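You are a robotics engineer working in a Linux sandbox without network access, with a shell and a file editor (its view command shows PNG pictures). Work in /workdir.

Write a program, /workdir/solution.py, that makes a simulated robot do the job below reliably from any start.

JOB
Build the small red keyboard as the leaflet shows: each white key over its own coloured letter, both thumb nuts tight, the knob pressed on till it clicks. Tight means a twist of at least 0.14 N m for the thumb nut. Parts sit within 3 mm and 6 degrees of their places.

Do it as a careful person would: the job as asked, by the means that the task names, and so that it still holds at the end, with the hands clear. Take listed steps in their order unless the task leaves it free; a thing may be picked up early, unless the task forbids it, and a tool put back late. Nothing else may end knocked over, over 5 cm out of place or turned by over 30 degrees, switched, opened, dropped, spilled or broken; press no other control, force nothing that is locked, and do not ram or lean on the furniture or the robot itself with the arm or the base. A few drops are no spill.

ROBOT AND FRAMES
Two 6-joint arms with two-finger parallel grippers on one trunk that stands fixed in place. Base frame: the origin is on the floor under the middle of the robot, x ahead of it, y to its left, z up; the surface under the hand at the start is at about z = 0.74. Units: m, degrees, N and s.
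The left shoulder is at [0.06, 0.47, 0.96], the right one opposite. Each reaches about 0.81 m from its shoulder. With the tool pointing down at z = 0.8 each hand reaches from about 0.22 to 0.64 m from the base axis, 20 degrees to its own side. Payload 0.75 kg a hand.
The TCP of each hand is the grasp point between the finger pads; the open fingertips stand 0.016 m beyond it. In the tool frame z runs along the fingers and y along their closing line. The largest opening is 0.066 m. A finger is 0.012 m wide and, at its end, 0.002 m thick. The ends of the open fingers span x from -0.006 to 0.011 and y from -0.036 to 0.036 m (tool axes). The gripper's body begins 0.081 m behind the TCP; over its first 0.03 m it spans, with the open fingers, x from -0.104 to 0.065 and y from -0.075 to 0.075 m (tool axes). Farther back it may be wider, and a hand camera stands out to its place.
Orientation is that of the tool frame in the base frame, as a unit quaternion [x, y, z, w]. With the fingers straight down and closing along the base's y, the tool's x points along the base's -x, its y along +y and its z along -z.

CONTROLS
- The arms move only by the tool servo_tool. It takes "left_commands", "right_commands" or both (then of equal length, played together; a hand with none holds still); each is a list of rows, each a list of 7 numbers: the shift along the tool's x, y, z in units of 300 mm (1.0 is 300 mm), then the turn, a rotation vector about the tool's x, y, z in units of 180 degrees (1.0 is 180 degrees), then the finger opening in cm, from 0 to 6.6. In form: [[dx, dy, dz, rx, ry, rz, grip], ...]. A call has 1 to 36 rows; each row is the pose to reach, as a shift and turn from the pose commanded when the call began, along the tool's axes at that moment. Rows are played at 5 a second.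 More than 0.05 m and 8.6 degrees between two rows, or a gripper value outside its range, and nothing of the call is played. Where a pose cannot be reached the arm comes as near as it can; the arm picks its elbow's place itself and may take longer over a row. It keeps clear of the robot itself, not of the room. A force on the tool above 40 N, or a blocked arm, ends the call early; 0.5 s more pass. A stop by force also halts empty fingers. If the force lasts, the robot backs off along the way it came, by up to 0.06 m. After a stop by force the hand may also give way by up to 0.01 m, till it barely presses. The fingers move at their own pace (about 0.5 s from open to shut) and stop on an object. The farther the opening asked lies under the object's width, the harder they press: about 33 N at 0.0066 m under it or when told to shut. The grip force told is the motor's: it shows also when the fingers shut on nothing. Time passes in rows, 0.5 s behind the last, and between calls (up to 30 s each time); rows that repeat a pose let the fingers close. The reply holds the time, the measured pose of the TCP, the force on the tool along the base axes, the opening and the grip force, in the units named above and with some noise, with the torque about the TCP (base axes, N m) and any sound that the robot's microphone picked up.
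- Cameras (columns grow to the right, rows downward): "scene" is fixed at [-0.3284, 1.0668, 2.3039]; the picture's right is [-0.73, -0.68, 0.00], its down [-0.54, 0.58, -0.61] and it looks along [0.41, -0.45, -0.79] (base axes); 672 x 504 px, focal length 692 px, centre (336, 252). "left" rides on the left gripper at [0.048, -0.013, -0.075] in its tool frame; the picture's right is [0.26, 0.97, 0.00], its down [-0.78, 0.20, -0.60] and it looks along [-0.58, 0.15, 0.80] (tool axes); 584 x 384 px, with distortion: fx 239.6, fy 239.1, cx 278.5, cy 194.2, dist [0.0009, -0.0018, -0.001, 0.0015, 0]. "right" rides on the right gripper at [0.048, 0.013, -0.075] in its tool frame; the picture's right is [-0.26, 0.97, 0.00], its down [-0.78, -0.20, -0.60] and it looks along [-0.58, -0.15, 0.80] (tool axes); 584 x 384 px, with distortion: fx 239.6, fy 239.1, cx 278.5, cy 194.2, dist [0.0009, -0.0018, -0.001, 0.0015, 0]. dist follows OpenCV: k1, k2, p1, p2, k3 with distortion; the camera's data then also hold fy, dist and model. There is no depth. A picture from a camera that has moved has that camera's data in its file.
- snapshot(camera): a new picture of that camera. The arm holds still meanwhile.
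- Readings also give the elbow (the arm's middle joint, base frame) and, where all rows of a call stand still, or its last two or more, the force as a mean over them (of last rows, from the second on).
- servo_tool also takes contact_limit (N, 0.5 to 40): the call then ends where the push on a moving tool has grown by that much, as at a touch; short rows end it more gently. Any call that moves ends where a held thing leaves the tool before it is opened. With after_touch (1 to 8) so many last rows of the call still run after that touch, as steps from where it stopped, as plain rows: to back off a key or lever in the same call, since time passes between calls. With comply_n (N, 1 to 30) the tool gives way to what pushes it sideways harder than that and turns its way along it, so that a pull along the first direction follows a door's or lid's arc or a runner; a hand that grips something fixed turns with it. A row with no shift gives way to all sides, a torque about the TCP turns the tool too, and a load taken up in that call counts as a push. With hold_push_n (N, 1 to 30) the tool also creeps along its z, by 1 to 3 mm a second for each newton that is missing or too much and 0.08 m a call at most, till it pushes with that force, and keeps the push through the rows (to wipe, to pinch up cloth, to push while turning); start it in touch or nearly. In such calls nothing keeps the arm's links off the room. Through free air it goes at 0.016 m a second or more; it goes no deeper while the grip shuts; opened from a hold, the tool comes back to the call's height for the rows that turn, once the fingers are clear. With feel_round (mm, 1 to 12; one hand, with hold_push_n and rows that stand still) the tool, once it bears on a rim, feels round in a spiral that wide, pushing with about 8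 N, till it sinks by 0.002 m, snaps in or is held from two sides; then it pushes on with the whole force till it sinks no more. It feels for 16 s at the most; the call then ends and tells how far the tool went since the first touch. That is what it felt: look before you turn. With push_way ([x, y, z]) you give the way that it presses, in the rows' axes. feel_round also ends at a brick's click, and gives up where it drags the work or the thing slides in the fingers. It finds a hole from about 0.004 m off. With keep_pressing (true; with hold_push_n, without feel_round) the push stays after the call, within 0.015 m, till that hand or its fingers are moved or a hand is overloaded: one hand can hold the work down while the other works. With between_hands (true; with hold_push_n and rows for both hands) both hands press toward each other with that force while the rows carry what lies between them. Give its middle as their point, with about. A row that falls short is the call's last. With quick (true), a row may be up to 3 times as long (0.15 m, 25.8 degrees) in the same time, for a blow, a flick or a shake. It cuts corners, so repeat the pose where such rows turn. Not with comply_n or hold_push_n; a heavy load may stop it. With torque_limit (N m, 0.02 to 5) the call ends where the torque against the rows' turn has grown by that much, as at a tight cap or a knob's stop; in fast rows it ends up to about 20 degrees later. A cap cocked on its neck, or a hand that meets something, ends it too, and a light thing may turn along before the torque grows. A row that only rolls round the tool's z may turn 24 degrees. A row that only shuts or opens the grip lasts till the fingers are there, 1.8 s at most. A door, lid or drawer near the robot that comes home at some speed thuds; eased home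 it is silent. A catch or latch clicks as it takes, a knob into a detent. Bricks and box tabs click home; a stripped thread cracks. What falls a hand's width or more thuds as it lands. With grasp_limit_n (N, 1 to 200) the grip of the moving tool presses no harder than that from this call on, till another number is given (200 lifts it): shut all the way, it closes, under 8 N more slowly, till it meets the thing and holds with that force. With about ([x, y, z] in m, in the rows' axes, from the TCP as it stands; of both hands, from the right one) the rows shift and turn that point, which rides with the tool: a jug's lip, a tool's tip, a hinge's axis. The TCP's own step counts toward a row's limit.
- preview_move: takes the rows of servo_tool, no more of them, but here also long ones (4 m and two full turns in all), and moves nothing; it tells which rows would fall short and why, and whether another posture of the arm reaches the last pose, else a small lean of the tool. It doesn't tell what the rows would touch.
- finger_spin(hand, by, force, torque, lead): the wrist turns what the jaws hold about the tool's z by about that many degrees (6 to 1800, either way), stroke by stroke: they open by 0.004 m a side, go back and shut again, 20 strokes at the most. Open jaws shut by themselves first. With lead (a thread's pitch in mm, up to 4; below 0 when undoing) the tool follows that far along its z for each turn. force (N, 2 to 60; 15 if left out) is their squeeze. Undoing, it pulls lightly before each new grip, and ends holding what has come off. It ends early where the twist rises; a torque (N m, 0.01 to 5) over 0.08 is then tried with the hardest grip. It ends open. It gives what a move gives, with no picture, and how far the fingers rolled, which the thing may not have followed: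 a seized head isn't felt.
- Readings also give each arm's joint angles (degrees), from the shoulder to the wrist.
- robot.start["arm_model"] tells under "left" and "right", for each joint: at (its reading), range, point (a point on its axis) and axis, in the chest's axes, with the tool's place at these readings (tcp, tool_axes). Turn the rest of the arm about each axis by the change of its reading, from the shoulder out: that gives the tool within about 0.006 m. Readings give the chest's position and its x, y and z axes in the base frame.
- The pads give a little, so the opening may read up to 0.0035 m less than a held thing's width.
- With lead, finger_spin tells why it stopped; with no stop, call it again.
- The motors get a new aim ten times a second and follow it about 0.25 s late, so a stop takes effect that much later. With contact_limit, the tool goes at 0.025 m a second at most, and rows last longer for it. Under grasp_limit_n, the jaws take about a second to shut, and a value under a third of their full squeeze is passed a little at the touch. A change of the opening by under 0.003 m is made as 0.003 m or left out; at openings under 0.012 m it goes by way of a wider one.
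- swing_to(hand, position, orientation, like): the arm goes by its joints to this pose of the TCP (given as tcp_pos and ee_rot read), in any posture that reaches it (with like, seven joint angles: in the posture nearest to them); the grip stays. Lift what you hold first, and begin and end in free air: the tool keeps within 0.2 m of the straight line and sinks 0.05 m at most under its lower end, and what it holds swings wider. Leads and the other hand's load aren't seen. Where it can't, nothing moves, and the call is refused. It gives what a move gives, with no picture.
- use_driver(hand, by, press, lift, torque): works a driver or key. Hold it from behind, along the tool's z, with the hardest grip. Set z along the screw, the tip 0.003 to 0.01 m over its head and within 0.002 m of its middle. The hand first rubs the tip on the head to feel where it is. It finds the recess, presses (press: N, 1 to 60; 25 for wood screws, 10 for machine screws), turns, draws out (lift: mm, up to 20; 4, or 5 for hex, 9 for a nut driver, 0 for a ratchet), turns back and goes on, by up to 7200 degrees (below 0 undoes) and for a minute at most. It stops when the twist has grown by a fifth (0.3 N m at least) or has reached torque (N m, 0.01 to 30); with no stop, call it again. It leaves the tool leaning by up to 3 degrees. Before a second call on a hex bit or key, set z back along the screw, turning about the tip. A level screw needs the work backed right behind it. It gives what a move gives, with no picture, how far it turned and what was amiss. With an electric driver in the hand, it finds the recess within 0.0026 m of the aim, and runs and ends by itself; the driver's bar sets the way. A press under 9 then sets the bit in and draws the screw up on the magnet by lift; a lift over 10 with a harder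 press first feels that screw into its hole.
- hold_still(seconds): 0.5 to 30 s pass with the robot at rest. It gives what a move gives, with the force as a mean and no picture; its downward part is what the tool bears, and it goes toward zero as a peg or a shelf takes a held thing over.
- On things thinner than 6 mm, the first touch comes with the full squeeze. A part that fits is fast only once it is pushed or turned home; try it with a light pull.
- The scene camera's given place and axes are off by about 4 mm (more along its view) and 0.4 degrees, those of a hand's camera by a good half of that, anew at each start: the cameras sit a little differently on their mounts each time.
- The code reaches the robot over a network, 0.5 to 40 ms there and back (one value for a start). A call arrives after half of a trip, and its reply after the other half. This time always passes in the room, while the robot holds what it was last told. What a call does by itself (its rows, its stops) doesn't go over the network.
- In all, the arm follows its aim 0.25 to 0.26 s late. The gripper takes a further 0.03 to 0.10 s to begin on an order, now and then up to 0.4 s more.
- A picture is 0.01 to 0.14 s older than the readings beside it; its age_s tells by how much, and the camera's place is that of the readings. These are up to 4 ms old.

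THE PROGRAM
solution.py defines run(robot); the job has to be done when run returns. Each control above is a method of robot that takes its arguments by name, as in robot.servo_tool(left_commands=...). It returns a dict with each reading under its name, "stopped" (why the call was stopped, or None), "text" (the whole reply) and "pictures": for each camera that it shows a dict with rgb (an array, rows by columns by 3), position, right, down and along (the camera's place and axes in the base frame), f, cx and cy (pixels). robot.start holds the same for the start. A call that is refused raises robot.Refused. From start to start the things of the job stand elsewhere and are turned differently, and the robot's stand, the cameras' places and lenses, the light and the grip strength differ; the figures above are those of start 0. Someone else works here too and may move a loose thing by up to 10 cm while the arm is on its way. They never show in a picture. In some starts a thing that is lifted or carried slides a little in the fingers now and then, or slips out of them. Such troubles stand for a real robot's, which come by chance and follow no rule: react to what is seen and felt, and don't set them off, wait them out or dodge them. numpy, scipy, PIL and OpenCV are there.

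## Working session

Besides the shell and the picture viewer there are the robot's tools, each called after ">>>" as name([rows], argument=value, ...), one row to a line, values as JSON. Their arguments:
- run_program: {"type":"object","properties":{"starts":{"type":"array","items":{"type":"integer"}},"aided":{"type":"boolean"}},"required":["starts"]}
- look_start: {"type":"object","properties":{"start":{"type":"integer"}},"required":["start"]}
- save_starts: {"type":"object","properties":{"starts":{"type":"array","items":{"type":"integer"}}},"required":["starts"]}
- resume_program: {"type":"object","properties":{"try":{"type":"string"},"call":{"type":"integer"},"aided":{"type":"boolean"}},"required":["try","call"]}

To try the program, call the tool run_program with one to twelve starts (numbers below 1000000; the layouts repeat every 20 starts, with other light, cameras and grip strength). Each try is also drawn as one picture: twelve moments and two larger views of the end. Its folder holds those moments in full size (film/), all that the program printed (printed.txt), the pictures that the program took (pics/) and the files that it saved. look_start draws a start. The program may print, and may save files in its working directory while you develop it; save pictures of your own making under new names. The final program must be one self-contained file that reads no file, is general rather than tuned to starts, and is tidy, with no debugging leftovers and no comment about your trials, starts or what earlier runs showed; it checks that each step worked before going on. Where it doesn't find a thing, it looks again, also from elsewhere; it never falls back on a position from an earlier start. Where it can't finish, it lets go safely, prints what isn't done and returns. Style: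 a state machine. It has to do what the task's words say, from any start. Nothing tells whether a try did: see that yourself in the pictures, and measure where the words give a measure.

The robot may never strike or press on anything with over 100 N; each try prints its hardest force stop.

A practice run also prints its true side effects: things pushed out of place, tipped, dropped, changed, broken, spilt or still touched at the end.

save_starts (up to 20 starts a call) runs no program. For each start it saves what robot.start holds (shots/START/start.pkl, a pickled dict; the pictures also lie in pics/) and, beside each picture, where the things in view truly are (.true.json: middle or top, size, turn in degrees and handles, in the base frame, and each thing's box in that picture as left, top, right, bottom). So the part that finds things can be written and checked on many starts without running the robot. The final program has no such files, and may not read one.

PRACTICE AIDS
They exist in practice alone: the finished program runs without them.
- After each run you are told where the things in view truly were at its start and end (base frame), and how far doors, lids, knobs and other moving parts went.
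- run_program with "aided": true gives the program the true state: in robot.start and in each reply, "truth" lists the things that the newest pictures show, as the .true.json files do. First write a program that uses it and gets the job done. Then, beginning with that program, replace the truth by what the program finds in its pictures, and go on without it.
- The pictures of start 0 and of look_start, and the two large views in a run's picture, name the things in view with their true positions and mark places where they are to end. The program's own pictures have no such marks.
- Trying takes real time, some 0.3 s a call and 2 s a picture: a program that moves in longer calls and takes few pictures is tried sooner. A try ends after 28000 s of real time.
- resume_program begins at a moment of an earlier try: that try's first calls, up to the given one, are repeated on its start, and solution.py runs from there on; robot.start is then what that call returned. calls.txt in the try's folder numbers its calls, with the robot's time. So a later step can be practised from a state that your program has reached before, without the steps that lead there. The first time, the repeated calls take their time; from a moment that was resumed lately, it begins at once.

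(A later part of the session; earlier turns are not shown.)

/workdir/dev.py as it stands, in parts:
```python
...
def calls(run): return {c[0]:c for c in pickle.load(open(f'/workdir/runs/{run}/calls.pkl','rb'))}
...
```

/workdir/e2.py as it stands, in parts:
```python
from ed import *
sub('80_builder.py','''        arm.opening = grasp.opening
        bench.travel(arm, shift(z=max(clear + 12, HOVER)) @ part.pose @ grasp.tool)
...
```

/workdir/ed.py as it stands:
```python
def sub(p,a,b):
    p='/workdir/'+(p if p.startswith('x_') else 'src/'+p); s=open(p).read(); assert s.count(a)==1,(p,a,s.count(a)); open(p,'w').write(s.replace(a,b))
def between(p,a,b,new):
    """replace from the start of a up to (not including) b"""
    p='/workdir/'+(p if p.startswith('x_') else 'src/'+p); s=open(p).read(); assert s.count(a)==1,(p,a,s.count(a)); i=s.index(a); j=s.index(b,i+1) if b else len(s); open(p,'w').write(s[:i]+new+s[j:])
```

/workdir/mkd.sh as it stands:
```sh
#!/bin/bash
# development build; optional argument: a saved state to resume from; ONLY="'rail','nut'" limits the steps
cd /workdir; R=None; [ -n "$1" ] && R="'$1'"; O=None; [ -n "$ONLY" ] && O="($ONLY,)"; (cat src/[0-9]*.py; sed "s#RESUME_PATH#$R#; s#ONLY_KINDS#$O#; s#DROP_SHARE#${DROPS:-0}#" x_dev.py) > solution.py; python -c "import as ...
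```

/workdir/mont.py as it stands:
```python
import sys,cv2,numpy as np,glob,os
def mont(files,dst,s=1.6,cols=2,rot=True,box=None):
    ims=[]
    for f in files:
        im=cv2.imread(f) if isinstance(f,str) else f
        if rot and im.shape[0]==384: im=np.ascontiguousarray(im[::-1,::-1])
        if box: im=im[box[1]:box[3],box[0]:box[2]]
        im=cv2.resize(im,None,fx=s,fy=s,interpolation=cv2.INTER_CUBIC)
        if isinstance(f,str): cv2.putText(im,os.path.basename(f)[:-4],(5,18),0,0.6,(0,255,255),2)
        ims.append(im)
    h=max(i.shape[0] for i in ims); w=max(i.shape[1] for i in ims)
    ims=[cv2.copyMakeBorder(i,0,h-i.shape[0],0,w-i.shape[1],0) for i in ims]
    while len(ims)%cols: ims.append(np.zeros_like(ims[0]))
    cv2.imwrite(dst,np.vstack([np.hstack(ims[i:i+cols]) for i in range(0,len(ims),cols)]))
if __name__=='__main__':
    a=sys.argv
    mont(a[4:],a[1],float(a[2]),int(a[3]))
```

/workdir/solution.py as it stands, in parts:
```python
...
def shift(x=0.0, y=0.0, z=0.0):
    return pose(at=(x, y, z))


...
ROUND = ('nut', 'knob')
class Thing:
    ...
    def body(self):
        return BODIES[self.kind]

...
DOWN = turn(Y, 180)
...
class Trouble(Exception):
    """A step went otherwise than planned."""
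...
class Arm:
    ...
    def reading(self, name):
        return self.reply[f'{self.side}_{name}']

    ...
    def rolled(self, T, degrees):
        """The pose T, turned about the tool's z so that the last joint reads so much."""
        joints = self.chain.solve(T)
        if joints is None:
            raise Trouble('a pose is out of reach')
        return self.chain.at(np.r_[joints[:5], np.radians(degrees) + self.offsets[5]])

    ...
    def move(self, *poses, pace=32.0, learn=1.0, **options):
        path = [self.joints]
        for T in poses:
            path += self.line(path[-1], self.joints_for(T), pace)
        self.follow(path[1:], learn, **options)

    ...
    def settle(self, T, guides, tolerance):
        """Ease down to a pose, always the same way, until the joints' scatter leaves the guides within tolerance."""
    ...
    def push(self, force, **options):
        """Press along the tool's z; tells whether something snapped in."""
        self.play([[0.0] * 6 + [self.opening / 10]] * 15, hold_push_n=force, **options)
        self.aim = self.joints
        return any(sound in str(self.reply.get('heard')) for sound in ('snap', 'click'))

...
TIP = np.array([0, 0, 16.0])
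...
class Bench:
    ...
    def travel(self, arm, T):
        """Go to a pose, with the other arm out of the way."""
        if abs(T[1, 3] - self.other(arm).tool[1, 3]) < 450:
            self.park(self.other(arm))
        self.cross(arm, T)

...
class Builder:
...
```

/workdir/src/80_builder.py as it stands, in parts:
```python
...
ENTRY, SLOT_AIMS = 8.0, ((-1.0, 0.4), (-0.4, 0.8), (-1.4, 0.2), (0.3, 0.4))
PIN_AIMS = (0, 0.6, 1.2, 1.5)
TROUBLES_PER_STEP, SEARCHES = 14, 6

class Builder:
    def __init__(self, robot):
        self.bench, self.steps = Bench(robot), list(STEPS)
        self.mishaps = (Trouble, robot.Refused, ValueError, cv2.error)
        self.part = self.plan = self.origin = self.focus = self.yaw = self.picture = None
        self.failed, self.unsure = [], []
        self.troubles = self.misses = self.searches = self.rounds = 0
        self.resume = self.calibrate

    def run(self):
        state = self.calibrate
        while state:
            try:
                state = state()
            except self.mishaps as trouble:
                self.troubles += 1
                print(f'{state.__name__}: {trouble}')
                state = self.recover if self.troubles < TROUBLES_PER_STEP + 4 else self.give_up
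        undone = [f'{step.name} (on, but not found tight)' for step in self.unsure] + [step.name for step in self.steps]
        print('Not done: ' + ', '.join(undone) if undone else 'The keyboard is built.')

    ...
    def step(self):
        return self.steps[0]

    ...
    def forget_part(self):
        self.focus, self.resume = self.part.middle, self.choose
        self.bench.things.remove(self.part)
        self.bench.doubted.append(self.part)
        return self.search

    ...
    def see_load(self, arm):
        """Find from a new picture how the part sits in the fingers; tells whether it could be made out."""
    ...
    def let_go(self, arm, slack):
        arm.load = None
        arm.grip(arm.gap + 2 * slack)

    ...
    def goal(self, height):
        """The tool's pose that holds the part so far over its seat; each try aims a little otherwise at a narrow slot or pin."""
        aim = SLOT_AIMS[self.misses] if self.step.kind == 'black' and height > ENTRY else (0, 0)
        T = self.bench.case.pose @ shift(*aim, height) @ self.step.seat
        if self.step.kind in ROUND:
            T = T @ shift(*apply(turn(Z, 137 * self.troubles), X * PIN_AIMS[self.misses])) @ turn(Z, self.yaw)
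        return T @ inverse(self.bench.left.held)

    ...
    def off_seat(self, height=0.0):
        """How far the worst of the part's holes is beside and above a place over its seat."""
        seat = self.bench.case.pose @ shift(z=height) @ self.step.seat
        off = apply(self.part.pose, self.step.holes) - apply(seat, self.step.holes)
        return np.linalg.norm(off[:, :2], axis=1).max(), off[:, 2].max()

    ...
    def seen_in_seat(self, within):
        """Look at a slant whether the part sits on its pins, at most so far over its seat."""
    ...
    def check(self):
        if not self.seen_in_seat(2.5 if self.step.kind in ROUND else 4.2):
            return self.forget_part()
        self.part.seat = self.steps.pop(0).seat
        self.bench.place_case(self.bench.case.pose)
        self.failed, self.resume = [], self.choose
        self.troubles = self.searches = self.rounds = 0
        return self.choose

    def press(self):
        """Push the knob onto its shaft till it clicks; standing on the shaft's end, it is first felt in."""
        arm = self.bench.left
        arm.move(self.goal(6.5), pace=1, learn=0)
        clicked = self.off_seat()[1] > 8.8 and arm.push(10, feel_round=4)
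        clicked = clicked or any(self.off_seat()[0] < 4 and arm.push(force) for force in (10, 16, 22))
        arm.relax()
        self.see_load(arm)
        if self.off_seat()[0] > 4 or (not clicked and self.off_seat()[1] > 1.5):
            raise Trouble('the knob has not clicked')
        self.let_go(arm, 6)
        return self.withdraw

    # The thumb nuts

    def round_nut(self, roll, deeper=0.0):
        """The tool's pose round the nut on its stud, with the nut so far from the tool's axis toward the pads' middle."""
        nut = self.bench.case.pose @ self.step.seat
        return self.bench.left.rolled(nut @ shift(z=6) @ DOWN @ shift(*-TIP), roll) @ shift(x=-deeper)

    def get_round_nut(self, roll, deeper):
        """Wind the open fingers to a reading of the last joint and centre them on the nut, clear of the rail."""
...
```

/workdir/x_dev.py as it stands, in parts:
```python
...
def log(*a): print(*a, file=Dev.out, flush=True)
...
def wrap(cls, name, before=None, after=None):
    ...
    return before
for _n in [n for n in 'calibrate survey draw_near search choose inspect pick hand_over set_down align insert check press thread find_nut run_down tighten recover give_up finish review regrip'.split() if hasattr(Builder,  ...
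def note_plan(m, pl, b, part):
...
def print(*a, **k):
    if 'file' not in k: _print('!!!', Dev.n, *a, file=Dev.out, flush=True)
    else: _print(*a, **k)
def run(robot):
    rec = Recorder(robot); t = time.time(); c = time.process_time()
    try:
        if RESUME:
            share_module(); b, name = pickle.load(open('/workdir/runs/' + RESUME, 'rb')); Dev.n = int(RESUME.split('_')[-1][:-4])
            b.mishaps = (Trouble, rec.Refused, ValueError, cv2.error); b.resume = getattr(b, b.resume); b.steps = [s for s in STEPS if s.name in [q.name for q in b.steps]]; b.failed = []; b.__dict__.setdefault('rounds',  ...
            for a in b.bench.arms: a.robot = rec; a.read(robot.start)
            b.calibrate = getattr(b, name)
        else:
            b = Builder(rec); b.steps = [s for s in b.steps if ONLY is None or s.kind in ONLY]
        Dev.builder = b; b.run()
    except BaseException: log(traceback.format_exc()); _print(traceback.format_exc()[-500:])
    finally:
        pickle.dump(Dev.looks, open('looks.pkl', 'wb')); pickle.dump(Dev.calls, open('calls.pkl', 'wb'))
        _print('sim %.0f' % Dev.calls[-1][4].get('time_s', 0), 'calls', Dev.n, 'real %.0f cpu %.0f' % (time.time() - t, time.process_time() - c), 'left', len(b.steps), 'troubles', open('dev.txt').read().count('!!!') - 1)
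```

>>> run_program(starts=[25,38,23,31], aided=true)

```text
start 25: the program ran to its end; ended at 414 s after 209 calls; force stops 0; side effects: none; picture: runs/036_start25/film.png
truly, at the start (base frame, m): small keyboard case middle [0.456, 0.133, 0.77], turned -92.0 degrees; piano key middle [0.455, 0.464, 0.756], turned -87.0 degrees; piano key middle [0.459, -0.138, 0.756], turned -95.0 degrees; piano key middle [0.465, 0.301, 0.756], turned -87.0 degrees; piano key middle [0.369, -0.291, 0.756], turned -104.0 degrees; piano key middle [0.45, 0.546, 0.756], turned -87.0 degrees; piano key middle [0.467, -0.04, 0.756], turned -95.0 degrees; piano key middle [0.46, 0.383, 0.756], turned -87.0 degrees; wide piano key middle [0.455, -0.187, 0.756], turned -95.0 degrees; piano key middle [0.453, 0.505, 0.762], turned -87.0 degrees; piano key middle [0.458, 0.423, 0.762], turned -87.0 degrees; piano key middle [0.463, 0.342, 0.762], turned -87.0 degrees; piano key middle [0.502, -0.083, 0.762], turned -97.0 degrees; piano key middle [0.485, -0.239, 0.762], turned -75.0 degrees; key rail middle [0.347, 0.417, 0.753], turned -87.0 degrees; thumb nut middle [0.341, -0.07, 0.752], turned -79.0 degrees
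truly, at the end (base frame, m): small keyboard case middle [0.425, 0.14, 0.77], turned -91.0 degrees; piano key middle [0.455, 0.464, 0.756], turned -87.0 degrees; piano key middle [0.459, -0.138, 0.756], turned -95.0 degrees; piano key middle [0.465, 0.301, 0.756], turned -87.0 degrees; piano key middle [0.369, -0.291, 0.756], turned -104.0 degrees; piano key middle [0.45, 0.546, 0.756], turned -87.0 degrees; piano key middle [0.467, -0.04, 0.756], turned -95.0 degrees; piano key middle [0.46, 0.383, 0.756], turned -87.0 degrees; wide piano key middle [0.455, -0.187, 0.756], turned -95.0 degrees; piano key middle [0.453, 0.505, 0.762], turned -87.0 degrees; piano key middle [0.458, 0.423, 0.762], turned -87.0 degrees; piano key middle [0.463, 0.342, 0.762], turned -87.0 degrees; piano key middle [0.502, -0.083, 0.762], turned -97.0 degrees; piano key middle [0.485, -0.239, 0.762], turned -75.0 degrees; key rail middle [0.347, 0.417, 0.753], turned -87.0 degrees; thumb nut middle [0.354, -0.17, 0.752], turned -162.0 degrees
sim 414 calls 209 real 836 cpu 197 left 0 troubles 1

start 38: the program ran to its end; ended at 391 s after 195 calls; force stops 1, the hardest at 40 N; side effects: none; picture: runs/036_start38/film.png
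truly, at the start (base frame, m): small keyboard case middle [0.462, 0.185, 0.77], turned -94.0 degrees; piano key middle [0.473, 0.545, 0.756], turned -91.0 degrees; piano key middle [0.476, -0.098, 0.756], turned -97.0 degrees; piano key middle [0.47, 0.381, 0.756], turned -91.0 degrees; piano key middle [0.394, -0.254, 0.756], turned -79.0 degrees; piano key middle [0.475, 0.627, 0.756], turned -91.0 degrees; piano key middle [0.523, -0.005, 0.756], turned -106.0 degrees; piano key middle [0.472, 0.463, 0.756], turned -91.0 degrees; wide piano key middle [0.47, -0.147, 0.756], turned -97.0 degrees; piano key middle [0.474, 0.586, 0.762], turned -91.0 degrees; piano key middle [0.472, 0.504, 0.762], turned -91.0 degrees; piano key middle [0.471, 0.422, 0.762], turned -91.0 degrees; piano key middle [0.359, -0.059, 0.762], turned -11.0 degrees; piano key middle [0.465, -0.196, 0.762], turned -97.0 degrees; key rail middle [0.36, 0.547, 0.753], turned -87.0 degrees; thumb nut middle [0.37, -0.136, 0.752], turned -111.0 degrees
truly, at the end (base frame, m): small keyboard case middle [0.462, 0.185, 0.77], turned -94.0 degrees; piano key middle [0.473, 0.545, 0.756], turned -91.0 degrees; piano key middle [0.476, -0.098, 0.756], turned -97.0 degrees; piano key middle [0.47, 0.381, 0.756], turned -91.0 degrees; piano key middle [0.394, -0.254, 0.756], turned -79.0 degrees; piano key middle [0.475, 0.627, 0.756], turned -91.0 degrees; piano key middle [0.523, -0.005, 0.756], turned -106.0 degrees; piano key middle [0.472, 0.463, 0.756], turned -91.0 degrees; wide piano key middle [0.47, -0.147, 0.756], turned -97.0 degrees; piano key middle [0.474, 0.586, 0.762], turned -91.0 degrees; piano key middle [0.472, 0.504, 0.762], turned -91.0 degrees; piano key middle [0.471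, 0.422, 0.762], turned -91.0 degrees; piano key middle [0.359, -0.059, 0.762], turned -11.0 degrees; piano key middle [0.465, -0.196, 0.762], turned -97.0 degrees; key rail middle [0.36, 0.547, 0.753], turned -87.0 degrees; thumb nut middle [0.37, -0.136, 0.752], turned -111.0 degrees
sim 391 calls 195 real 805 cpu 195 left 0 troubles 0

start 23: the program ran to its end; ended at 312 s after 158 calls; force stops 0; side effects: none; picture: runs/036_start23/film.png
truly, at the start (base frame, m): small keyboard case middle [0.376, 0.226, 0.77], turned -91.0 degrees; piano key middle [0.397, 0.589, 0.756], turned -84.0 degrees; piano key middle [0.449, -0.05, 0.756], turned -90.0 degrees; piano key middle [0.415, 0.426, 0.756], turned -84.0 degrees; piano key middle [0.448, -0.198, 0.756], turned -90.0 degrees; piano key middle [0.388, 0.67, 0.756], turned -84.0 degrees; piano key middle [0.45, 0.048, 0.756], turned -90.0 degrees; piano key middle [0.406, 0.507, 0.756], turned -84.0 degrees; wide piano key middle [0.449, -0.099, 0.756], turned -90.0 degrees; piano key middle [0.393, 0.63, 0.762], turned -84.0 degrees; piano key middle [0.413, 0.549, 0.762], turned 105.0 degrees; piano key middle [0.41, 0.467, 0.762], turned -84.0 degrees; piano key middle [0.449, -0.001, 0.762], turned -90.0 degrees; piano key middle [0.404, -0.16, 0.762], turned 92.0 degrees; key rail middle [0.291, 0.536, 0.753], turned -84.0 degrees; thumb nut middle [0.328, 0.0, 0.752], turned 178.0 degrees
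truly, at the end (base frame, m): small keyboard case middle [0.376, 0.226, 0.77], turned -91.0 degrees; piano key middle [0.397, 0.589, 0.756], turned -84.0 degrees; piano key middle [0.449, -0.05, 0.756], turned -90.0 degrees; piano key middle [0.415, 0.426, 0.756], turned -84.0 degrees; piano key middle [0.448, -0.198, 0.756], turned -90.0 degrees; piano key middle [0.388, 0.67, 0.756], turned -84.0 degrees; piano key middle [0.45, 0.048, 0.756], turned -90.0 degrees; piano key middle [0.406, 0.507, 0.756], turned -84.0 degrees; wide piano key middle [0.449, -0.099, 0.756], turned -90.0 degrees; piano key middle [0.393, 0.63, 0.762], turned -84.0 degrees; piano key middle [0.413, 0.549, 0.762], turned 105.0 degrees; piano key middle [0.41, 0.467, 0.762], turned -84.0 degrees; piano key middle [0.449, -0.001, 0.762], turned -90.0 degrees; piano key middle [0.404, -0.16, 0.762], turned 92.0 degrees; key rail middle [0.291, 0.536, 0.753], turned -84.0 degrees; thumb nut middle [0.328, 0.0, 0.752], turned 178.0 degrees
sim 312 calls 158 real 749 cpu 220 left 0 troubles 0

start 31: the program ran to its end; ended at 284 s after 156 calls; force stops 0; side effects: none; picture: runs/036_start31/film.png
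truly, at the start (base frame, m): small keyboard case middle [0.419, 0.27, 0.77], turned -91.0 degrees; piano key middle [0.412, 0.606, 0.756], turned -95.0 degrees; piano key middle [0.428, 0.01, 0.756], turned -90.0 degrees; piano key middle [0.399, 0.443, 0.756], turned -95.0 degrees; piano key middle [0.354, -0.17, 0.755], turned 118.0 degrees; piano key middle [0.419, 0.688, 0.756], turned -95.0 degrees; piano key middle [0.428, 0.108, 0.756], turned -90.0 degrees; piano key middle [0.405, 0.525, 0.756], turned -95.0 degrees; wide piano key middle [0.428, -0.04, 0.756], turned -90.0 degrees; piano key middle [0.415, 0.647, 0.762], turned -95.0 degrees; piano key middle [0.441, 0.568, 0.762], turned -93.0 degrees; piano key middle [0.402, 0.484, 0.762], turned -95.0 degrees; piano key middle [0.491, 0.068, 0.762], turned -96.0 degrees; piano key middle [0.466, -0.101, 0.762], turned -91.0 degrees; key rail middle [0.298, 0.574, 0.753], turned -95.0 degrees; thumb nut middle [0.407, 0.06, 0.752], turned -9.0 degrees
truly, at the end (base frame, m): small keyboard case middle [0.419, 0.27, 0.77], turned -91.0 degrees; piano key middle [0.412, 0.606, 0.756], turned -95.0 degrees; piano key middle [0.428, 0.01, 0.756], turned -90.0 degrees; piano key middle [0.399, 0.443, 0.756], turned -95.0 degrees; piano key middle [0.354, -0.17, 0.755], turned 118.0 degrees; piano key middle [0.419, 0.688, 0.756], turned -95.0 degrees; piano key middle [0.428, 0.108, 0.756], turned -90.0 degrees; piano key middle [0.405, 0.525, 0.756], turned -95.0 degrees; wide piano key middle [0.428, -0.04, 0.756], turned -90.0 degrees; piano key middle [0.415, 0.647, 0.762], turned -95.0 degrees; piano key middle [0.441, 0.568, 0.762], turned -93.0 degrees; piano key middle [0.402, 0.484, 0.762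], turned -95.0 degrees; piano key middle [0.491, 0.068, 0.762], turned -96.0 degrees; piano key middle [0.466, -0.101, 0.762], turned -91.0 degrees; key rail middle [0.298, 0.574, 0.753], turned -95.0 degrees; thumb nut middle [0.407, 0.06, 0.752], turned -9.0 degrees
sim 284 calls 156 real 692 cpu 189 left 0 troubles 0
```

```bash
cd /workdir; for s in 25 38 23 31; do echo == $s; awk '/ALIGN/{p=1} p' runs/036_start$s/dev.txt | cut -c1-420 | grep -v "held\|follow_case"; done
```

```text
== 25
165 ALIGN
    [170] see_load 0.65/41 [ 0.6  3.6  0.4  0.2 -1.2 -0. ]
!!! 184 align: the hand does not come to rest where it should
184 RECOVER
185 ALIGN
    [189] see_load 0.61/42 [ 0.1 -0.2  0.4  0.3  0.4  0. ]
    settle 7 calls 0.55
196 PRESS
    off seat [2.6 6.7]
    off seat [2.6 6.7]
    push 10 {} False {'stopped': 'None', 'time_s': '396.4', "left joints allow a turn about the tool's z of": '[230.0, -120.0]', 'truth': "[{'name': 'small keyboard case', 'centre': [0.425, 0.14, 0.77], 'size': [0.24, 0.195, 0.06], 'yaw': -91.0, 'tilt': 0, 'foot_top_z': [0.74, 0.8]}, {'name': 'piano key', 'centre': [0.455, 0.464, 0.756],"} [-1.4, 0.7, 12.1]
    off seat [ 0.2 -2.2]
      [199] snap 
    push 16 {} True {'stopped': 'None', 'time_s': '399.9', "left joints allow a turn about the tool's z of": '[230.0, -120.0]', 'heard': 'snap', 'truth': "[{'name': 'small keyboard case', 'centre': [0.425, 0.14, 0.77], 'size': [0.24, 0.195, 0.06], 'yaw': -91.0, 'tilt': 0, 'foot_top_z': [0.74, 0.8]}, {'name': 'piano key', 'centre': [0.455, 0.464, 0.756],"} [-1.9, 2.3, 16.7]
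    [202] see_load 0.69/43 [-0.  -0.1  1.5 -1.  -0.5  0.1]
    off seat [ 0.3 -1.7]
204 CHECK
    [208] seen_in_seat 0.80/40 [-0.2 -0.2  0.1  1.5 -0.1 -0. ]
    off seat [0.3 0.1]
    off seat [0.3 0.1]
208 CHOOSE
208 FINISH
!!! 209 The keyboard is built.
== 38
171 ALIGN
    [177] see_load 0.74/39 [ 0.2 -0.5  0.  -0.9  0.2 -0. ]
    settle 3 calls 0.53
180 PRESS
    off seat [3.4 9.7]
    off seat [3.1 2.4]
    push 10 {} False {'stopped': 'None', 'time_s': '370.9', "left joints allow a turn about the tool's z of": '[230.0, -120.0]', 'truth': "[{'name': 'small keyboard case', 'centre': [0.462, 0.185, 0.77], 'size': [0.24, 0.195, 0.06], 'yaw': -94.0, 'tilt': 0, 'foot_top_z': [0.74, 0.8]}, {'name': 'piano key', 'centre': [0.473, 0.545, 0.756]"} [-7.8, 4.2, 12.1]
    off seat [3.2 0.7]
    push 16 {} False {'stopped': 'None', 'time_s': '374.4', "left joints allow a turn about the tool's z of": '[230.0, -120.0]', 'truth': "[{'name': 'small keyboard case', 'centre': [0.462, 0.185, 0.77], 'size': [0.24, 0.195, 0.06], 'yaw': -94.0, 'tilt': 0, 'foot_top_z': [0.74, 0.8]}, {'name': 'piano key', 'centre': [0.473, 0.545, 0.756]"} [-5.0, 1.6, 17.4]
    off seat [ 3.1 -0.2]
    push 22 {} False {'stopped': 'None', 'time_s': '377.9', "left joints allow a turn about the tool's z of": '[230.0, -120.0]', 'truth': "[{'name': 'small keyboard case', 'centre': [0.462, 0.185, 0.77], 'size': [0.24, 0.195, 0.06], 'yaw': -94.0, 'tilt': 0, 'foot_top_z': [0.74, 0.8]}, {'name': 'piano key', 'centre': [0.473, 0.545, 0.756]"} [-19.1, 12.6, 22.9]
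    [188] see_load 0.77/43 [-0.1 -2.3  4.  -0.5  0.2  0.1]
    off seat [ 0.5 -0.3]
    off seat [ 0.5 -0.3]
      [189]  stopped in row 1 (left hand): the force on the tool passed its limit at 40 N (the readings are from after the stop); the commanded
190 CHECK
    [194] seen_in_seat 0.76/41 [ 0.3 -0.   0.6  0.7  0.1 -0. ]
    off seat [0.3 0.6]
    off seat [0.3 0.6]
194 CHOOSE
194 FINISH
!!! 195 The keyboard is built.
== 23
138 ALIGN
    [144] see_load 0.72/37 [ 0.2 -0.7  1.2  0.4 -1.6  0.1]
    settle 2 calls 0.31
146 PRESS
    off seat [ 3.  10.3]
    [151] see_load 0.73/37 [-0.2  0.9 -1.4 -1.   0.9  0. ]
    off seat [ 0.6 -0.9]
153 CHECK
    [157] seen_in_seat 0.82/41 [-0.1 -0.1 -0.2  1.  -0.1 -0. ]
    off seat [ 0.2 -0.2]
    off seat [ 0.2 -0.2]
157 CHOOSE
157 FINISH
!!! 158 The keyboard is built.
== 31
135 ALIGN
    [140] see_load 0.78/37 [ 0.3 -1.  -1.2 -0.9 -0.4 -0. ]
    settle 4 calls 0.39
144 PRESS
    off seat [4.7 9.4]
    [149] see_load 0.73/38 [ 0.1 -1.   1.9 -0.1 -0.6  0.1]
    off seat [0.8 0.4]
151 CHECK
    [155] seen_in_seat 0.79/42 [-0.1 -0.1 -0.3  0.8 -0.  -0. ]
    off seat [ 0.1 -0.3]
    off seat [ 0.1 -0.3]
155 CHOOSE
155 FINISH
!!! 156 The keyboard is built.
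```

```bash
cd /workdir; export OMP_NUM_THREADS=1; cat > t_j.py <<'EOF'
from dev import *
for run,ns in (('036_start38',range(181,191)),('036_start23',range(147,153)),('036_start31',range(145,151))):
    C=calls(run)
    for n in ns:
        r=C[n][4]
        print(run,n,C[n][1],{k:v for k,v in C[n][3].items() if 'commands' not in k},r.get('time_s'),r.get('left_tcp_pos'),r.get('left_ft_force'),{k:str(v)[:330] for k,v in r.items() if k not in('truth','time_s','stopped') and not k.startswith(('left_','right_','chest','left j'))})
EOF
python t_j.py; cat runs/036_start38/printed.txt | head; ls runs/036_start38 | head -30
```

```text
036_start38 181 press {} 356.4 [0.5395, 0.1276, 0.8142] [-11.2, 6.8, 3.5] {}
036_start38 182 press {'hold_push_n': 10, 'feel_round': 4} 367.4 [0.5389, 0.1284, 0.8069] [-4.0, 2.7, 1.1] {'the left tool went since the first touch': '[-0.0008, 0.0009, -0.0073]', 'stopped in row 15 (left hand)': 'it sank and bears again, or is held from two sides; the commanded pose is now the measured one'}
036_start38 183 press {'hold_push_n': 10} 370.9 [0.5392, 0.1281, 0.8052] [-7.8, 4.2, 12.1] {}
036_start38 184 press {'hold_push_n': 16} 374.4 [0.5392, 0.1279, 0.8043] [-5.0, 1.6, 17.4] {}
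036_start38 185 press {'hold_push_n': 22} 377.9 [0.5389, 0.1275, 0.801] [-19.1, 12.6, 22.9] {}
036_start38 186 press {} 378.9 [0.539, 0.1273, 0.8004] [-17.0, 12.1, 22.1] {}
036_start38 187 press {'seconds': 0.5} 379.9 [0.539, 0.1273, 0.8002] [-16.5, 12.3, 22.1] {}
036_start38 188 press {'camera': 'left'} None None None {'taken': ''}
036_start38 189 press {} 380.7 [0.5415, 0.126, 0.7929] [0.4, -1.3, 1.2] {'stops so far': '1, the hardest at 40 N', 'stopped in row 1 (left hand)': 'the force on the tool passed its limit at 40 N (the readings are from after the stop); the commanded pose is now the measured one'}
036_start38 190 press {} 382.5 [0.5401, 0.1268, 0.8114] [4.2, -2.8, -4.5] {'stops so far': '1, the hardest at 40 N'}
036_start23 147 press {} 290.0 [0.4526, 0.1673, 0.81] [-2.4, -0.2, 6.9] {}
036_start23 148 press {'hold_push_n': 10, 'feel_round': 4} 298.2 [0.4483, 0.1672, 0.8003] [-2.3, 1.4, 1.8] {'the left tool went since the first touch': '[-0.0044, 0.0002, -0.01]', 'heard': 'snap', 'stopped in row 15 (left hand)': 'it sank and bears again, or is held from two sides; the commanded pose is now the measured one'}
036_start23 149 press {} 299.2 [0.4483, 0.1672, 0.8003] [-0.8, 1.1, 0.8] {}
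036_start23 150 press {'seconds': 0.5} 300.2 [0.4482, 0.1672, 0.8002] [-1.5, 1.7, 0.7] {}
036_start23 151 press {'camera': 'left'} None None None {'taken': ''}
036_start23 152 press {} 301.6 [0.4487, 0.1676, 0.8005] [1.0, -0.6, -0.1] {}
036_start31 145 press {} 263.3 [0.4993, 0.2222, 0.8117] [-5.6, 3.4, 4.7] {}
036_start31 146 press {'hold_push_n': 10, 'feel_round': 4} 271.1 [0.4948, 0.2206, 0.8004] [-0.5, 0.4, 0.6] {'the left tool went since the first touch': '[-0.0041, -0.0013, -0.0108]', 'heard': 'snap', 'stopped in row 15 (left hand)': 'it sank and bears again, or is held from two sides; the commanded pose is now the measured one'}
036_start31 147 press {} 272.0 [0.4947, 0.2206, 0.8004] [-1.3, 0.4, 0.0] {}
036_start31 148 press {'seconds': 0.5} 273.0 [0.4947, 0.2206, 0.8004] [-0.3, -0.9, 0.3] {}
036_start31 149 press {'camera': 'left'} None None None {'taken': ''}
036_start31 150 press {} 274.4 [0.4947, 0.2205, 0.8004] [0.2, 0.8, 0.0] {}
sim 391 calls 195 real 805 cpu 195 left 0 troubles 0
calls.pkl
calls.txt
dev.txt
film
film.png
looks.pkl
pics
printed.txt
solution.py
state_100.pkl
state_116.pkl
state_148.pkl
state_171.pkl
state_180.pkl
state_194.pkl
state_48.pkl
```

```bash
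cd /workdir; export OMP_NUM_THREADS=1; sed -n '169,173p' runs/036_start38/calls.txt | cut -c1-150; for f in runs/03[2345]_*/dev.txt; do awk '/ PRESS/{p=1} p&&/snap/{printf "snap "} p&&/seen_in_seat/{q=1} q&&/off seat/{printf "%s; ", $0; q=0}' $f | sed 's/ *off seat//g'; done; echo; cat > e3.py <<'EOF'
from ed import *
between('80_builder.py','    def press(self):','    # The thumb nuts','''    # The knob

    def press(self):
        """Push the knob onto its shaft till it clicks; if it stands on the shaft's end, it is first felt in."""
        arm = self.bench.left
        arm.move(self.goal(6.5), pace=1, learn=0)
        self.clicked = self.off_seat()[1] > SHAFT_END and arm.push(10, feel_round=4)
        self.clicked = self.clicked or any(self.off_seat()[0] < 4 and arm.push(force) for force in (10, 16))
        arm.push(1)
        self.see_load(arm)
        if self.off_seat()[0] > 4 or (not self.clicked and self.off_seat()[1] > 4):
            raise Trouble('the knob has not gone onto its shaft')
        self.let_go(arm, 6)
        return self.withdraw

    def press_home(self):
        """Press with the fingertips on a knob that sits on its shaft but has not clicked."""
        arm, self.rounds = self.bench.left, self.rounds + 1
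        top, arm.opening = arm.rolled(self.part.pose @ shift(z=self.part.body.high[2]) @ DOWN @ shift(-2.5, 0, -TIP[2]), 55), 5
        self.bench.travel(arm, shift(z=25) @ top)
        arm.settle(shift(z=5) @ top, [TIP], 1.5)
        self.clicked = any(arm.push(force) for force in (12, 18, 24))
        arm.push(1)
        return self.withdraw

''')
sub('80_builder.py','''        if not self.seen_in_seat(2.5 if self.step.kind in ROUND else 4.2):
            return self.forget_part()
        self.part.seat''','''        unclicked = self.step.kind == 'knob' and not self.clicked
        pressing = unclicked and self.rounds < PRESSINGS
        if not self.seen_in_seat(SHAFT_END if pressing else 2.5 if self.step.kind in ROUND else 4.2):
            return self.forget_part()
        if pressing:
            return self.press_home
        self.unsure += [self.step] * unclicked
        self.part.seat''')
sub('80_builder.py','''PIN_AIMS = (0, 0.6, 1.2, 1.5)
''','''PIN_AIMS, SHAFT_END, PRESSINGS = (0, 0.6, 1.2, 1.5), 8.8, 2
''')
sub('80_builder.py','''        self.failed, self.unsure = [], []
''','''        self.failed, self.unsure, self.clicked = [], [], False
''')
sub('80_builder.py','not found tight','not found fast')
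sub('x_dev.py',"check press thread","check press press_home thread")
sub('x_dev.py',"b.__dict__.setdefault('rounds', 0);","b.__dict__.setdefault('rounds', 0); b.__dict__.setdefault('clicked', False);")
EOF
python e3.py; ONLY="'knob'" ./mkd.sh 036_start38/state_171.pkl; cat >> solution.py <<'EOF'
PIN_AIMS = (2.6, 2.6, 0, 0)
wrap(Arm, 'push', after=lambda m, r, arm, f, **k: log('    push', f, k, r, arm.reading('tcp_pos'), arm.reading('ft_force')))
EOF
```

```text
169 334.5 s servo_tool
170 335.9 s servo_tool
171 337.6 s servo_tool
172 339.6 s servo_tool
173 344.1 s servo_tool
snap [0.1 0.3]; snap [0.1 0.1]; snap [0.1 0.8]; snap [0.1 0.1]; snap [ 0.1 -0. ]; snap [ 0.1 -0. ]; snap [0.  0.1]; snap [ 0. -0.]; snap [0.1 0. ]; snap [ 0.1 -0.7]; snap [0.1 0.2]; snap [0.1 0.2]; snap [ 0.2 -0.4]; snap [ 0.1 -0.2]; snap [ 0.1 -0.5]; snap [ 0.2 -0.5]; snap [ 0.1 -0.3]; snap [ 0.3 -0.3]; snap [ 0.2 -0.5]; snap [ 0.2 -0.8]; snap [ 0.2 -0.4]; snap [0.2 0. ]; snap [0.  0.4]; snap [ 0.1 -0.4]; snap [ 0.2 -0.4]; snap [0.1 0.1]; snap [0.1 0.3]; snap [ 0.2 -0.5]; snap [ 0.1 -0.1]; snap [0.1 0.5]; snap [0.1 0.2]; snap [ 0.1 -0.2]; snap [ 0.2 -0.3]; snap [ 0.2 -0.5]; snap [ 0.1 -0.4]; 
```

>>> resume_program(try="036_start38", call=171, aided=true)

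```text
start 38: the program ran to its end; ended at 391 s after 25 calls; force stops 0; side effects: none; picture: runs/037_start38/film.png
truly, at the start (base frame, m): small keyboard case middle [0.462, 0.185, 0.77], turned -94.0 degrees; piano key middle [0.473, 0.545, 0.756], turned -91.0 degrees; piano key middle [0.476, -0.098, 0.756], turned -97.0 degrees; piano key middle [0.47, 0.381, 0.756], turned -91.0 degrees; piano key middle [0.394, -0.254, 0.756], turned -79.0 degrees; piano key middle [0.475, 0.627, 0.756], turned -91.0 degrees; piano key middle [0.523, -0.005, 0.756], turned -106.0 degrees; piano key middle [0.472, 0.463, 0.756], turned -91.0 degrees; wide piano key middle [0.47, -0.147, 0.756], turned -97.0 degrees; piano key middle [0.474, 0.586, 0.762], turned -91.0 degrees; piano key middle [0.472, 0.504, 0.762], turned -91.0 degrees; piano key middle [0.471, 0.422, 0.762], turned -91.0 degrees; piano key middle [0.359, -0.059, 0.762], turned -11.0 degrees; piano key middle [0.465, -0.196, 0.762], turned -97.0 degrees; key rail middle [0.36, 0.547, 0.753], turned -87.0 degrees; thumb nut middle [0.37, -0.136, 0.752], turned -111.0 degrees
truly, at the end (base frame, m): small keyboard case middle [0.462, 0.185, 0.77], turned -94.0 degrees; piano key middle [0.473, 0.545, 0.756], turned -91.0 degrees; piano key middle [0.476, -0.098, 0.756], turned -97.0 degrees; piano key middle [0.47, 0.381, 0.756], turned -91.0 degrees; piano key middle [0.394, -0.254, 0.756], turned -79.0 degrees; piano key middle [0.475, 0.627, 0.756], turned -91.0 degrees; piano key middle [0.523, -0.005, 0.756], turned -106.0 degrees; piano key middle [0.472, 0.463, 0.756], turned -91.0 degrees; wide piano key middle [0.47, -0.147, 0.756], turned -97.0 degrees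; piano key middle [0.474, 0.586, 0.762], turned -91.0 degrees; piano key middle [0.472, 0.504, 0.762], turned -91.0 degrees; piano key middle [0.471, 0.422, 0.762], turned -91.0 degrees; piano key middle [0.359, -0.059, 0.762], turned -11.0 degrees; piano key middle [0.465, -0.196, 0.762], turned -97.0 degrees; key rail middle [0.36, 0.547, 0.753], turned -87.0 degrees; thumb nut middle [0.37, -0.136, 0.752], turned -111.0 degrees
sim 391 calls 196 real 72 cpu 1 left 0 troubles 0
```

```bash
cd /workdir; cat runs/037_start38/dev.txt | cut -c1-200
```

```text
171 ALIGN
    [177] see_load 0.77/38 [ 0.2 -0.6  0.5 -0.6  1.3  0. ]
    held True [-1.9  0.8 -0.9  1.3 -0.6  0. ]
    [177] follow_case 0.78/173 [ 0.2  0.3  1.4 -0.   0.1  0. ]
    settle 7 calls 0.44
184 PRESS
    off seat [ 3.3 10.1]
      [186] snap stopped in row 15 (left hand): it sank and bears again, or is held from two sides; the commanded pose is now the measured one
    push 10 {'feel_round': 4} True [0.5353, 0.1284, 0.804] [-0.9, 1.0, 0.7]
    push 1 {} False [0.5353, 0.1283, 0.8039] [-1.4, 1.0, 3.9]
    [189] see_load 0.77/39 [-0.2 -0.5  0.6 -0.5  1.2  0. ]
    held True [-2.2  1.  -0.4  2.5 -1.1  0. ]
    off seat [0.6 0.2]
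191 CHECK
    [195] follow_case 0.74/431 [-0.5 -0.3  1.8  0.   0.  -0.2]
    [195] seen_in_seat 0.77/41 [ 0.2 -0.1 -0.6  1.   0.1 -0. ]
    off seat [ 0.2 -0.6]
    off seat [ 0.2 -0.6]
195 CHOOSE
195 FINISH
!!! 196 The keyboard is built.
```

```bash
cd /workdir; ONLY="'knob'" ./mkd.sh 036_start38/state_171.pkl; cat >> solution.py <<'EOF'
wrap(Arm, 'push', after=lambda m, r, arm, f, **k: log('    push', f, k, r, arm.reading('tcp_pos'), arm.reading('ft_force')))
def _press(self):
    arm = self.bench.left
    arm.move(self.goal(4), pace=1, learn=0); self.see_load(arm); self.off_seat()
    self.let_go(arm, 6)
    return self.withdraw
Builder.press = _press
EOF
```

```text
(no output)
```

>>> resume_program(try="036_start38", call=171, aided=true)

```text
start 38: the program ran to its end; ended at 391 s after 30 calls; force stops 0; side effects: none; picture: runs/038_start38/film.png
truly, at the start (base frame, m): small keyboard case middle [0.462, 0.185, 0.77], turned -94.0 degrees; piano key middle [0.473, 0.545, 0.756], turned -91.0 degrees; piano key middle [0.476, -0.098, 0.756], turned -97.0 degrees; piano key middle [0.47, 0.381, 0.756], turned -91.0 degrees; piano key middle [0.394, -0.254, 0.756], turned -79.0 degrees; piano key middle [0.475, 0.627, 0.756], turned -91.0 degrees; piano key middle [0.523, -0.005, 0.756], turned -106.0 degrees; piano key middle [0.472, 0.463, 0.756], turned -91.0 degrees; wide piano key middle [0.47, -0.147, 0.756], turned -97.0 degrees; piano key middle [0.474, 0.586, 0.762], turned -91.0 degrees; piano key middle [0.472, 0.504, 0.762], turned -91.0 degrees; piano key middle [0.471, 0.422, 0.762], turned -91.0 degrees; piano key middle [0.359, -0.059, 0.762], turned -11.0 degrees; piano key middle [0.465, -0.196, 0.762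], turned -97.0 degrees; key rail middle [0.36, 0.547, 0.753], turned -87.0 degrees; thumb nut middle [0.37, -0.136, 0.752], turned -111.0 degrees
truly, at the end (base frame, m): small keyboard case middle [0.462, 0.185, 0.77], turned -94.0 degrees; piano key middle [0.473, 0.545, 0.756], turned -91.0 degrees; piano key middle [0.476, -0.098, 0.756], turned -97.0 degrees; piano key middle [0.47, 0.381, 0.756], turned -91.0 degrees; piano key middle [0.394, -0.254, 0.756], turned -79.0 degrees; piano key middle [0.475, 0.627, 0.756], turned -91.0 degrees; piano key middle [0.523, -0.005, 0.756], turned -106.0 degrees; piano key middle [0.472, 0.463, 0.756], turned -91.0 degrees; wide piano key middle [0.47, -0.147, 0.756], turned -97.0 degrees; piano key middle [0.474, 0.586, 0.762], turned -91.0 degrees; piano key middle [0.472, 0.504, 0.762], turned -91.0 degrees; piano key middle [0.471, 0.422, 0.762], turned -91.0 degrees; piano key middle [0.359, -0.059, 0.762], turned -11.0 degrees; piano key middle [0.465, -0.196, 0.762], turned -97.0 degrees; key rail middle [0.36, 0.547, 0.753], turned -87.0 degrees; thumb nut middle [0.37, -0.136, 0.752], turned -111.0 degrees
sim 391 calls 201 real 68 cpu 2 left 0 troubles 0
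```

```bash
cd /workdir; cat runs/038_start38/dev.txt | cut -c1-200
```

```text
171 ALIGN
    [177] see_load 0.75/40 [ 0.2 -0.6  0.4 -0.8  1.1  0. ]
    held True [-1.8  0.7 -1.1  1.1 -0.8  0. ]
    [177] follow_case 0.73/159 [ 0.3  0.3  1.3 -0.   0.1  0. ]
    settle 3 calls 0.38
    [183] see_load 0.77/38 [-0.1  0.  -0.2 -0.4  0.1  0. ]
    held True [-1.6  0.7 -1.2  1.2 -1.2  0. ]
    off seat [0.2 5. ]
185 CHECK
    [189] follow_case 0.74/429 [-0.5 -0.1  1.9  0.   0.  -0. ]
    [189] seen_in_seat 0.77/41 [ 0.  -0.2  0.5  1.3  0.1 -0. ]
    off seat [0.2 0.5]
    off seat [0.2 0.5]
189 PRESS_HOME
    settle 2 calls 0.33
      [194] snap 
    push 12 {} True [0.5351, 0.123, 0.8149] [-7.1, 4.1, 13.8]
    push 1 {} False [0.5347, 0.1242, 0.8151] [8.4, -7.8, 4.3]
196 CHECK
    [200] follow_case 0.74/433 [-0.1 -0.2  1.9  0.   0.  -0.1]
    [200] seen_in_seat 0.76/41 [ 0.1 -0.1 -0.5  1.2  0.1 -0. ]
    off seat [ 0.2 -0.5]
    off seat [ 0.2 -0.5]
200 CHOOSE
200 FINISH
!!! 201 The keyboard is built.
```

```bash
cd /workdir; cat src/10_geometry.py src/20_shapes.py src/55_calibration.py
```

```text
from collections import Counter
from contextlib import suppress
from functools import cached_property
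from itertools import product

import cv2
import numpy as np
from scipy import ndimage
from scipy.optimize import least_squares
from scipy.spatial import ConvexHull
from scipy.spatial.distance import cdist
from scipy.spatial.transform import Rotation

# ---------------------------------------------------------------------------
# Geometry. Lengths are in mm; a pose is a 4 x 4 matrix.
# ---------------------------------------------------------------------------

X, Y, Z = np.eye(3)


def unit(v):
    return v / np.maximum(np.linalg.norm(v, axis=-1, keepdims=True), 1e-12)


def rotation(vector):
    return cv2.Rodrigues(np.asarray(vector, float))[0]


def rotation_vector(matrix):
    return Rotation.from_matrix(matrix[:3, :3]).as_rotvec()


def pose(turned=np.eye(3), at=(0, 0, 0)):
    result = np.eye(4)
    result[:3, :3], result[:3, 3] = turned[:3, :3], at
    return result


def shift(x=0.0, y=0.0, z=0.0):
    return pose(at=(x, y, z))


def turn(axis, degrees):
    return pose(rotation(np.asarray(axis) * np.radians(degrees)))


def turned_onto(a, b):
    """The shortest turn that brings one direction onto another."""
    return turn(unit(np.cross(a + 1e-6 * np.array([1, 2, 3]), b)), degrees_between(a, b))


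def turned_about(point, T):
    return shift(*point) @ T @ shift(*-point)


def inverse(T):
    return pose(T[:3, :3].T, -T[:3, :3].T @ T[:3, 3])


def apply(T, points):
    return np.asarray(points, float) @ T[:3, :3].T + T[:3, 3]


def apply_each(poses, points):
    return np.asarray(points, float) @ poses[:, :3, :3].swapaxes(1, 2) + poses[:, None, :3, 3]


def from_twist(twist):
    return pose(rotation(twist[3:]), twist[:3])


def to_twist(T):
    return np.r_[T[:3, 3], rotation_vector(T)]


def degrees_between(a, b):
    return np.degrees(np.arccos(np.clip(unit(a) @ unit(b), -1, 1)))


def heading(v):
    return np.degrees(np.arctan2(v[1], v[0]))


def wrapped(degrees):
    return (degrees + 180) % 360 - 180


def apart(A, B):
    """Distance and angle between two poses."""
    twist = to_twist(inverse(A) @ B)
    return np.linalg.norm(twist[:3]), np.degrees(np.linalg.norm(twist[3:]))


def between(A, B, share):
    return A @ from_twist(share * to_twist(inverse(A) @ B))


def carried(information, T):
    """Information on a pose, as it bears on a frame that rides with it at T."""
    R = T[:3, :3]
    adjoint = np.block([[R, np.cross(T[:3, 3], R.T).T], [np.zeros((3, 3)), R]])
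    return adjoint.T @ information @ adjoint


def stiffness(mm, degrees):
    """Information matrix of a pose known to within these deviations along and about its axes."""
    return np.diag(1 / np.r_[np.broadcast_to(mm, 3), np.radians(np.broadcast_to(degrees, 3))] ** 2)


# ---------------------------------------------------------------------------
# Shapes: bodies made of convex pieces, with points along their edges.
# ---------------------------------------------------------------------------

PAINTS = {
    'table': (85, 85, 68), 'board': (150, 110, 65), 'finger': (45, 42, 40), 'hole': (20, 16, 12), 'ivory': (205, 190, 165),
    'ebony': (38, 33, 29), 'sheen': (110, 82, 55), 'walnut': (105, 66, 42), 'lacquer': (135, 40, 30), 'felt': (42, 62, 42),
    'brass': (135, 90, 18), 'steel': (110, 95, 80),
    'C': (170, 40, 36), 'D': (205, 100, 36), 'E': (220, 170, 45), 'F': (75, 140, 55),
    'G': (45, 140, 125), 'A': (55, 85, 150), 'B': (125, 65, 135), "C'": (205, 115, 125),
}
PAINT_INDEX = {name: i for i, name in enumerate(PAINTS)}
PAINT_COLOURS = np.array(list(PAINTS.values()), float)
GLOSS = np.array([80.0 * (name in ('ebony', 'brass')) for name in PAINTS])
EDGE_SPACING = 2.5


class Piece:
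    """A convex solid between two rings of corners, both counter-clockwise seen from the upper one."""

    def __init__(self, lower, upper, paint, round_=False, edges='all'):
        self.lower, self.upper = np.asarray(lower, float), np.asarray(upper, float)
        self.paint, self.round, self.edges = paint, round_, edges
        self.corners = np.vstack([self.lower, self.upper])
        planes = ConvexHull(self.corners).equations
        self.planes = planes[np.unique(planes.round(4) + 0.0, axis=0, return_index=True)[1]]
        self.middle = self.corners.mean(0)
        self.radius = np.linalg.norm(self.corners - self.middle, axis=1).max()

    def moved(self, T):
        return Piece(apply(T, self.lower), apply(T, self.upper), self.paint, self.round, self.edges)

    def edge_points(self):
        """Rows of point, direction, the normals of both faces, whether it shows only as outline, length, size."""
        if self.edges is None:
            return []
        low, up = self.lower, self.upper
        next_low, next_up = np.roll(low, -1, 0), np.roll(up, -1, 0)
        sides = unit(np.cross(next_up - low, up - next_low))
        top, bottom = unit(np.cross(up, next_up).sum(0)), -unit(np.cross(low, next_low).sum(0))
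        lines = []
        for i, side in enumerate(sides):
            lines.append((up[i], next_up[i], top, side if self.edges == 'all' else top, False))
            if self.edges == 'all':
                lines += [(low[i], next_low[i], bottom, side, False), (low[i], up[i], sides[i - 1], side, self.round)]
        rows = []
        for a, b, one, other, outline in lines:
            length = np.linalg.norm(b - a)
            count = int(length / EDGE_SPACING + 0.73) or 1
            rows += [np.r_[a + (b - a) * (k + 0.5) / count, (b - a) / length, one, other, outline, length / count,
                           self.radius] for k in range(count)]
        return rows


def rectangle(x0, x1, y0, y1, z):
    return [(x0, y0, z), (x1, y0, z), (x1, y1, z), (x0, y1, z)]


def circle(x, y, z, radius, sides):
    angles = np.arange(sides) * 2 * np.pi / sides
    radius = radius / np.cos(np.pi / sides)
    return np.c_[x + radius * np.cos(angles), y + radius * np.sin(angles), np.full(sides, z)]


def box(x0, x1, y0, y1, z0, z1, paint, edges='all'):
    return Piece(rectangle(x0, x1, y0, y1, z0), rectangle(x0, x1, y0, y1, z1), paint, edges=edges)


def cone(x, y, z0, z1, r0, r1, paint, sides=24):
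    return Piece(circle(x, y, z0, r0, sides), circle(x, y, z1, r1, sides), paint, round_=True)


def spot(x, y, z, radius, paint, sides=20):
    """A flat round mark on a level face."""
    return Piece(circle(x, y, z - 0.1, radius, sides), circle(x, y, z + 0.03, radius, sides), paint, edges='top')


def square_spot(x, y, z, half, paint):
    return box(x - half, x + half, y - half, y + half, z - 0.1, z + 0.03, paint, edges='top')


class Body:
    """Pieces that make one thing; relief is how far below its top its outline is best looked for."""

    def __init__(self, pieces, relief=2.0):
        self.pieces, self.relief, self.paint = pieces, relief, pieces[0].paint
        rows = np.array([row for piece in self.pieces for row in piece.edge_points()]).reshape(-1, 15)
        self.points, self.directions = rows[:, 0:3], rows[:, 3:6]
        self.normals = rows[:, 6:12].reshape(-1, 2, 3)
        self.outline, self.lengths, self.tiny = rows[:, 12] > 0, rows[:, 13], rows[:, 14] < 2
        self.corners = np.vstack([piece.corners for piece in self.pieces])
        self.low, self.high = self.corners.min(0), self.corners.max(0)
        self.centre = (self.low + self.high) / 2
        self.solids = [piece for piece in self.pieces if piece.paint != 'steel']
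        core = self.points - 3.5 * unit(self.normals.sum(1))
        self.core = core[self.depth_inside(core) > -0.5]
        self.middles = np.array([piece.middle for piece in self.pieces])
        self.radii = np.array([piece.radius for piece in self.pieces])

    def depth_inside(self, points):
        """How deep points (in the body's frame) lie in it; negative outside. Steel, which goes through holes, is left out."""
        return np.max([-(points @ p.planes[:, :3].T + p.planes[:, 3]).max(1) for p in self.solids], axis=0)


def cast(origin, rays, scene):
    """Follow unit rays into a list of (body, pose). Gives distance, paint, normal and the body's index."""
    distance, paint = np.full(len(rays), np.inf), np.zeros(len(rays), int)
    normal, owner = np.zeros((len(rays), 3)), np.full(len(rays), -1)
    for index, (body, T) in enumerate(scene):
        start, ways = apply(inverse(T), origin), rays @ T[:3, :3]
        offsets = body.middles - start
        near = (offsets ** 2).sum(1)[:, None] - (offsets @ ways.T) ** 2 < body.radii[:, None] ** 2
        for piece, chosen in zip(body.pieces, near):
            chosen = np.flatnonzero(chosen)
            if not len(chosen):
                continue
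            slope = ways[chosen] @ piece.planes[:, :3].T + 1e-12
            reach = -(piece.planes[:, :3] @ start + piece.planes[:, 3]) / slope
            entering = np.where(slope < 0, reach, -np.inf)
            face, entry = entering.argmax(1), entering.max(1)
            hit = (entry > 0) & (entry < np.where(slope > 0, reach, np.inf).min(1)) & (entry < distance[chosen])
            chosen = chosen[hit]
            distance[chosen], paint[chosen], owner[chosen] = entry[hit], PAINT_INDEX[piece.paint], index
            normal[chosen] = piece.planes[face[hit], :3] @ T[:3, :3].T
    return distance, paint, normal, owner


class Sighting:
    """A thing's pose as one picture shows it."""

    def __init__(self, picture, thing, found):
        self.picture, self.thing, self.seen = picture, thing, inverse(picture.camera) @ found.pose
        floor = stiffness(0.15, 0.12) if thing.kind == 'case' else stiffness([0.4, 0.4, 1], 0.5)
        self.information = np.linalg.inv(np.linalg.inv(found.information + stiffness(50, 20)) + np.linalg.inv(floor))
        self.root, self.misfit = np.linalg.cholesky(self.information).T, 0.0


def calibrate(arms, sightings):
    """Fit the arms' joint offsets, their cameras' seats and the sighted things' poses; gives the sightings that agree."""
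    usual = np.tile(np.r_[np.radians([1.5, 0.5, 0.7, 3, 3, 4]), [2.0] * 3, np.radians([0.25] * 3)], len(arms))
    groups = {}
    for sighting in sightings:
        groups.setdefault(sighting.thing, []).append(sighting)
    origins = {thing: levelled(thing.pose) if thing.kind in ('case', 'board') else thing.pose for thing in groups}
    priors = {thing: stiffness([200, 200, 0.5], [0.05, 0.05, 60]) if thing.kind in ('case', 'board')
              else stiffness(50, 20) for thing in groups}

    def misfits(x):
        for arm, own in zip(arms, x.reshape(-1, 12)):
            arm.offsets, arm.mount = own[:6], arm.told_mount @ from_twist(own[6:])
        for picture in {sighting.picture for sighting in sightings}:
            picture.arm.placed(picture)
        rows = [x / usual]
        for thing, group in groups.items():
            twists = [to_twist(inverse(origins[thing]) @ one.picture.camera @ one.seen) for one in group]
            mean = np.linalg.solve(priors[thing] + sum(one.information for one in group),
                                   sum(one.information @ twist for one, twist in zip(group, twists)))
            thing.pose = origins[thing] @ from_twist(mean)
            rows.append(np.sqrt(priors[thing]) @ mean)
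            for one, twist in zip(group, twists):
                rows.append(one.root @ (twist - mean))
                one.misfit = np.linalg.norm(rows[-1])
        return np.concatenate(rows)

    known = np.ravel([np.r_[arm.offsets, to_twist(inverse(arm.told_mount) @ arm.mount)] for arm in arms])
    misfits(least_squares(misfits, known, x_scale=usual, loss='soft_l1', f_scale=2, ftol=1e-4, max_nfev=50).x)
    worst = max(sighting.misfit for sighting in sightings)
    if worst > 7 and len(sightings) > 3:
        return calibrate(arms, [sighting for sighting in sightings if sighting.misfit < max(7, 0.7 * worst)])
    return sightings
```

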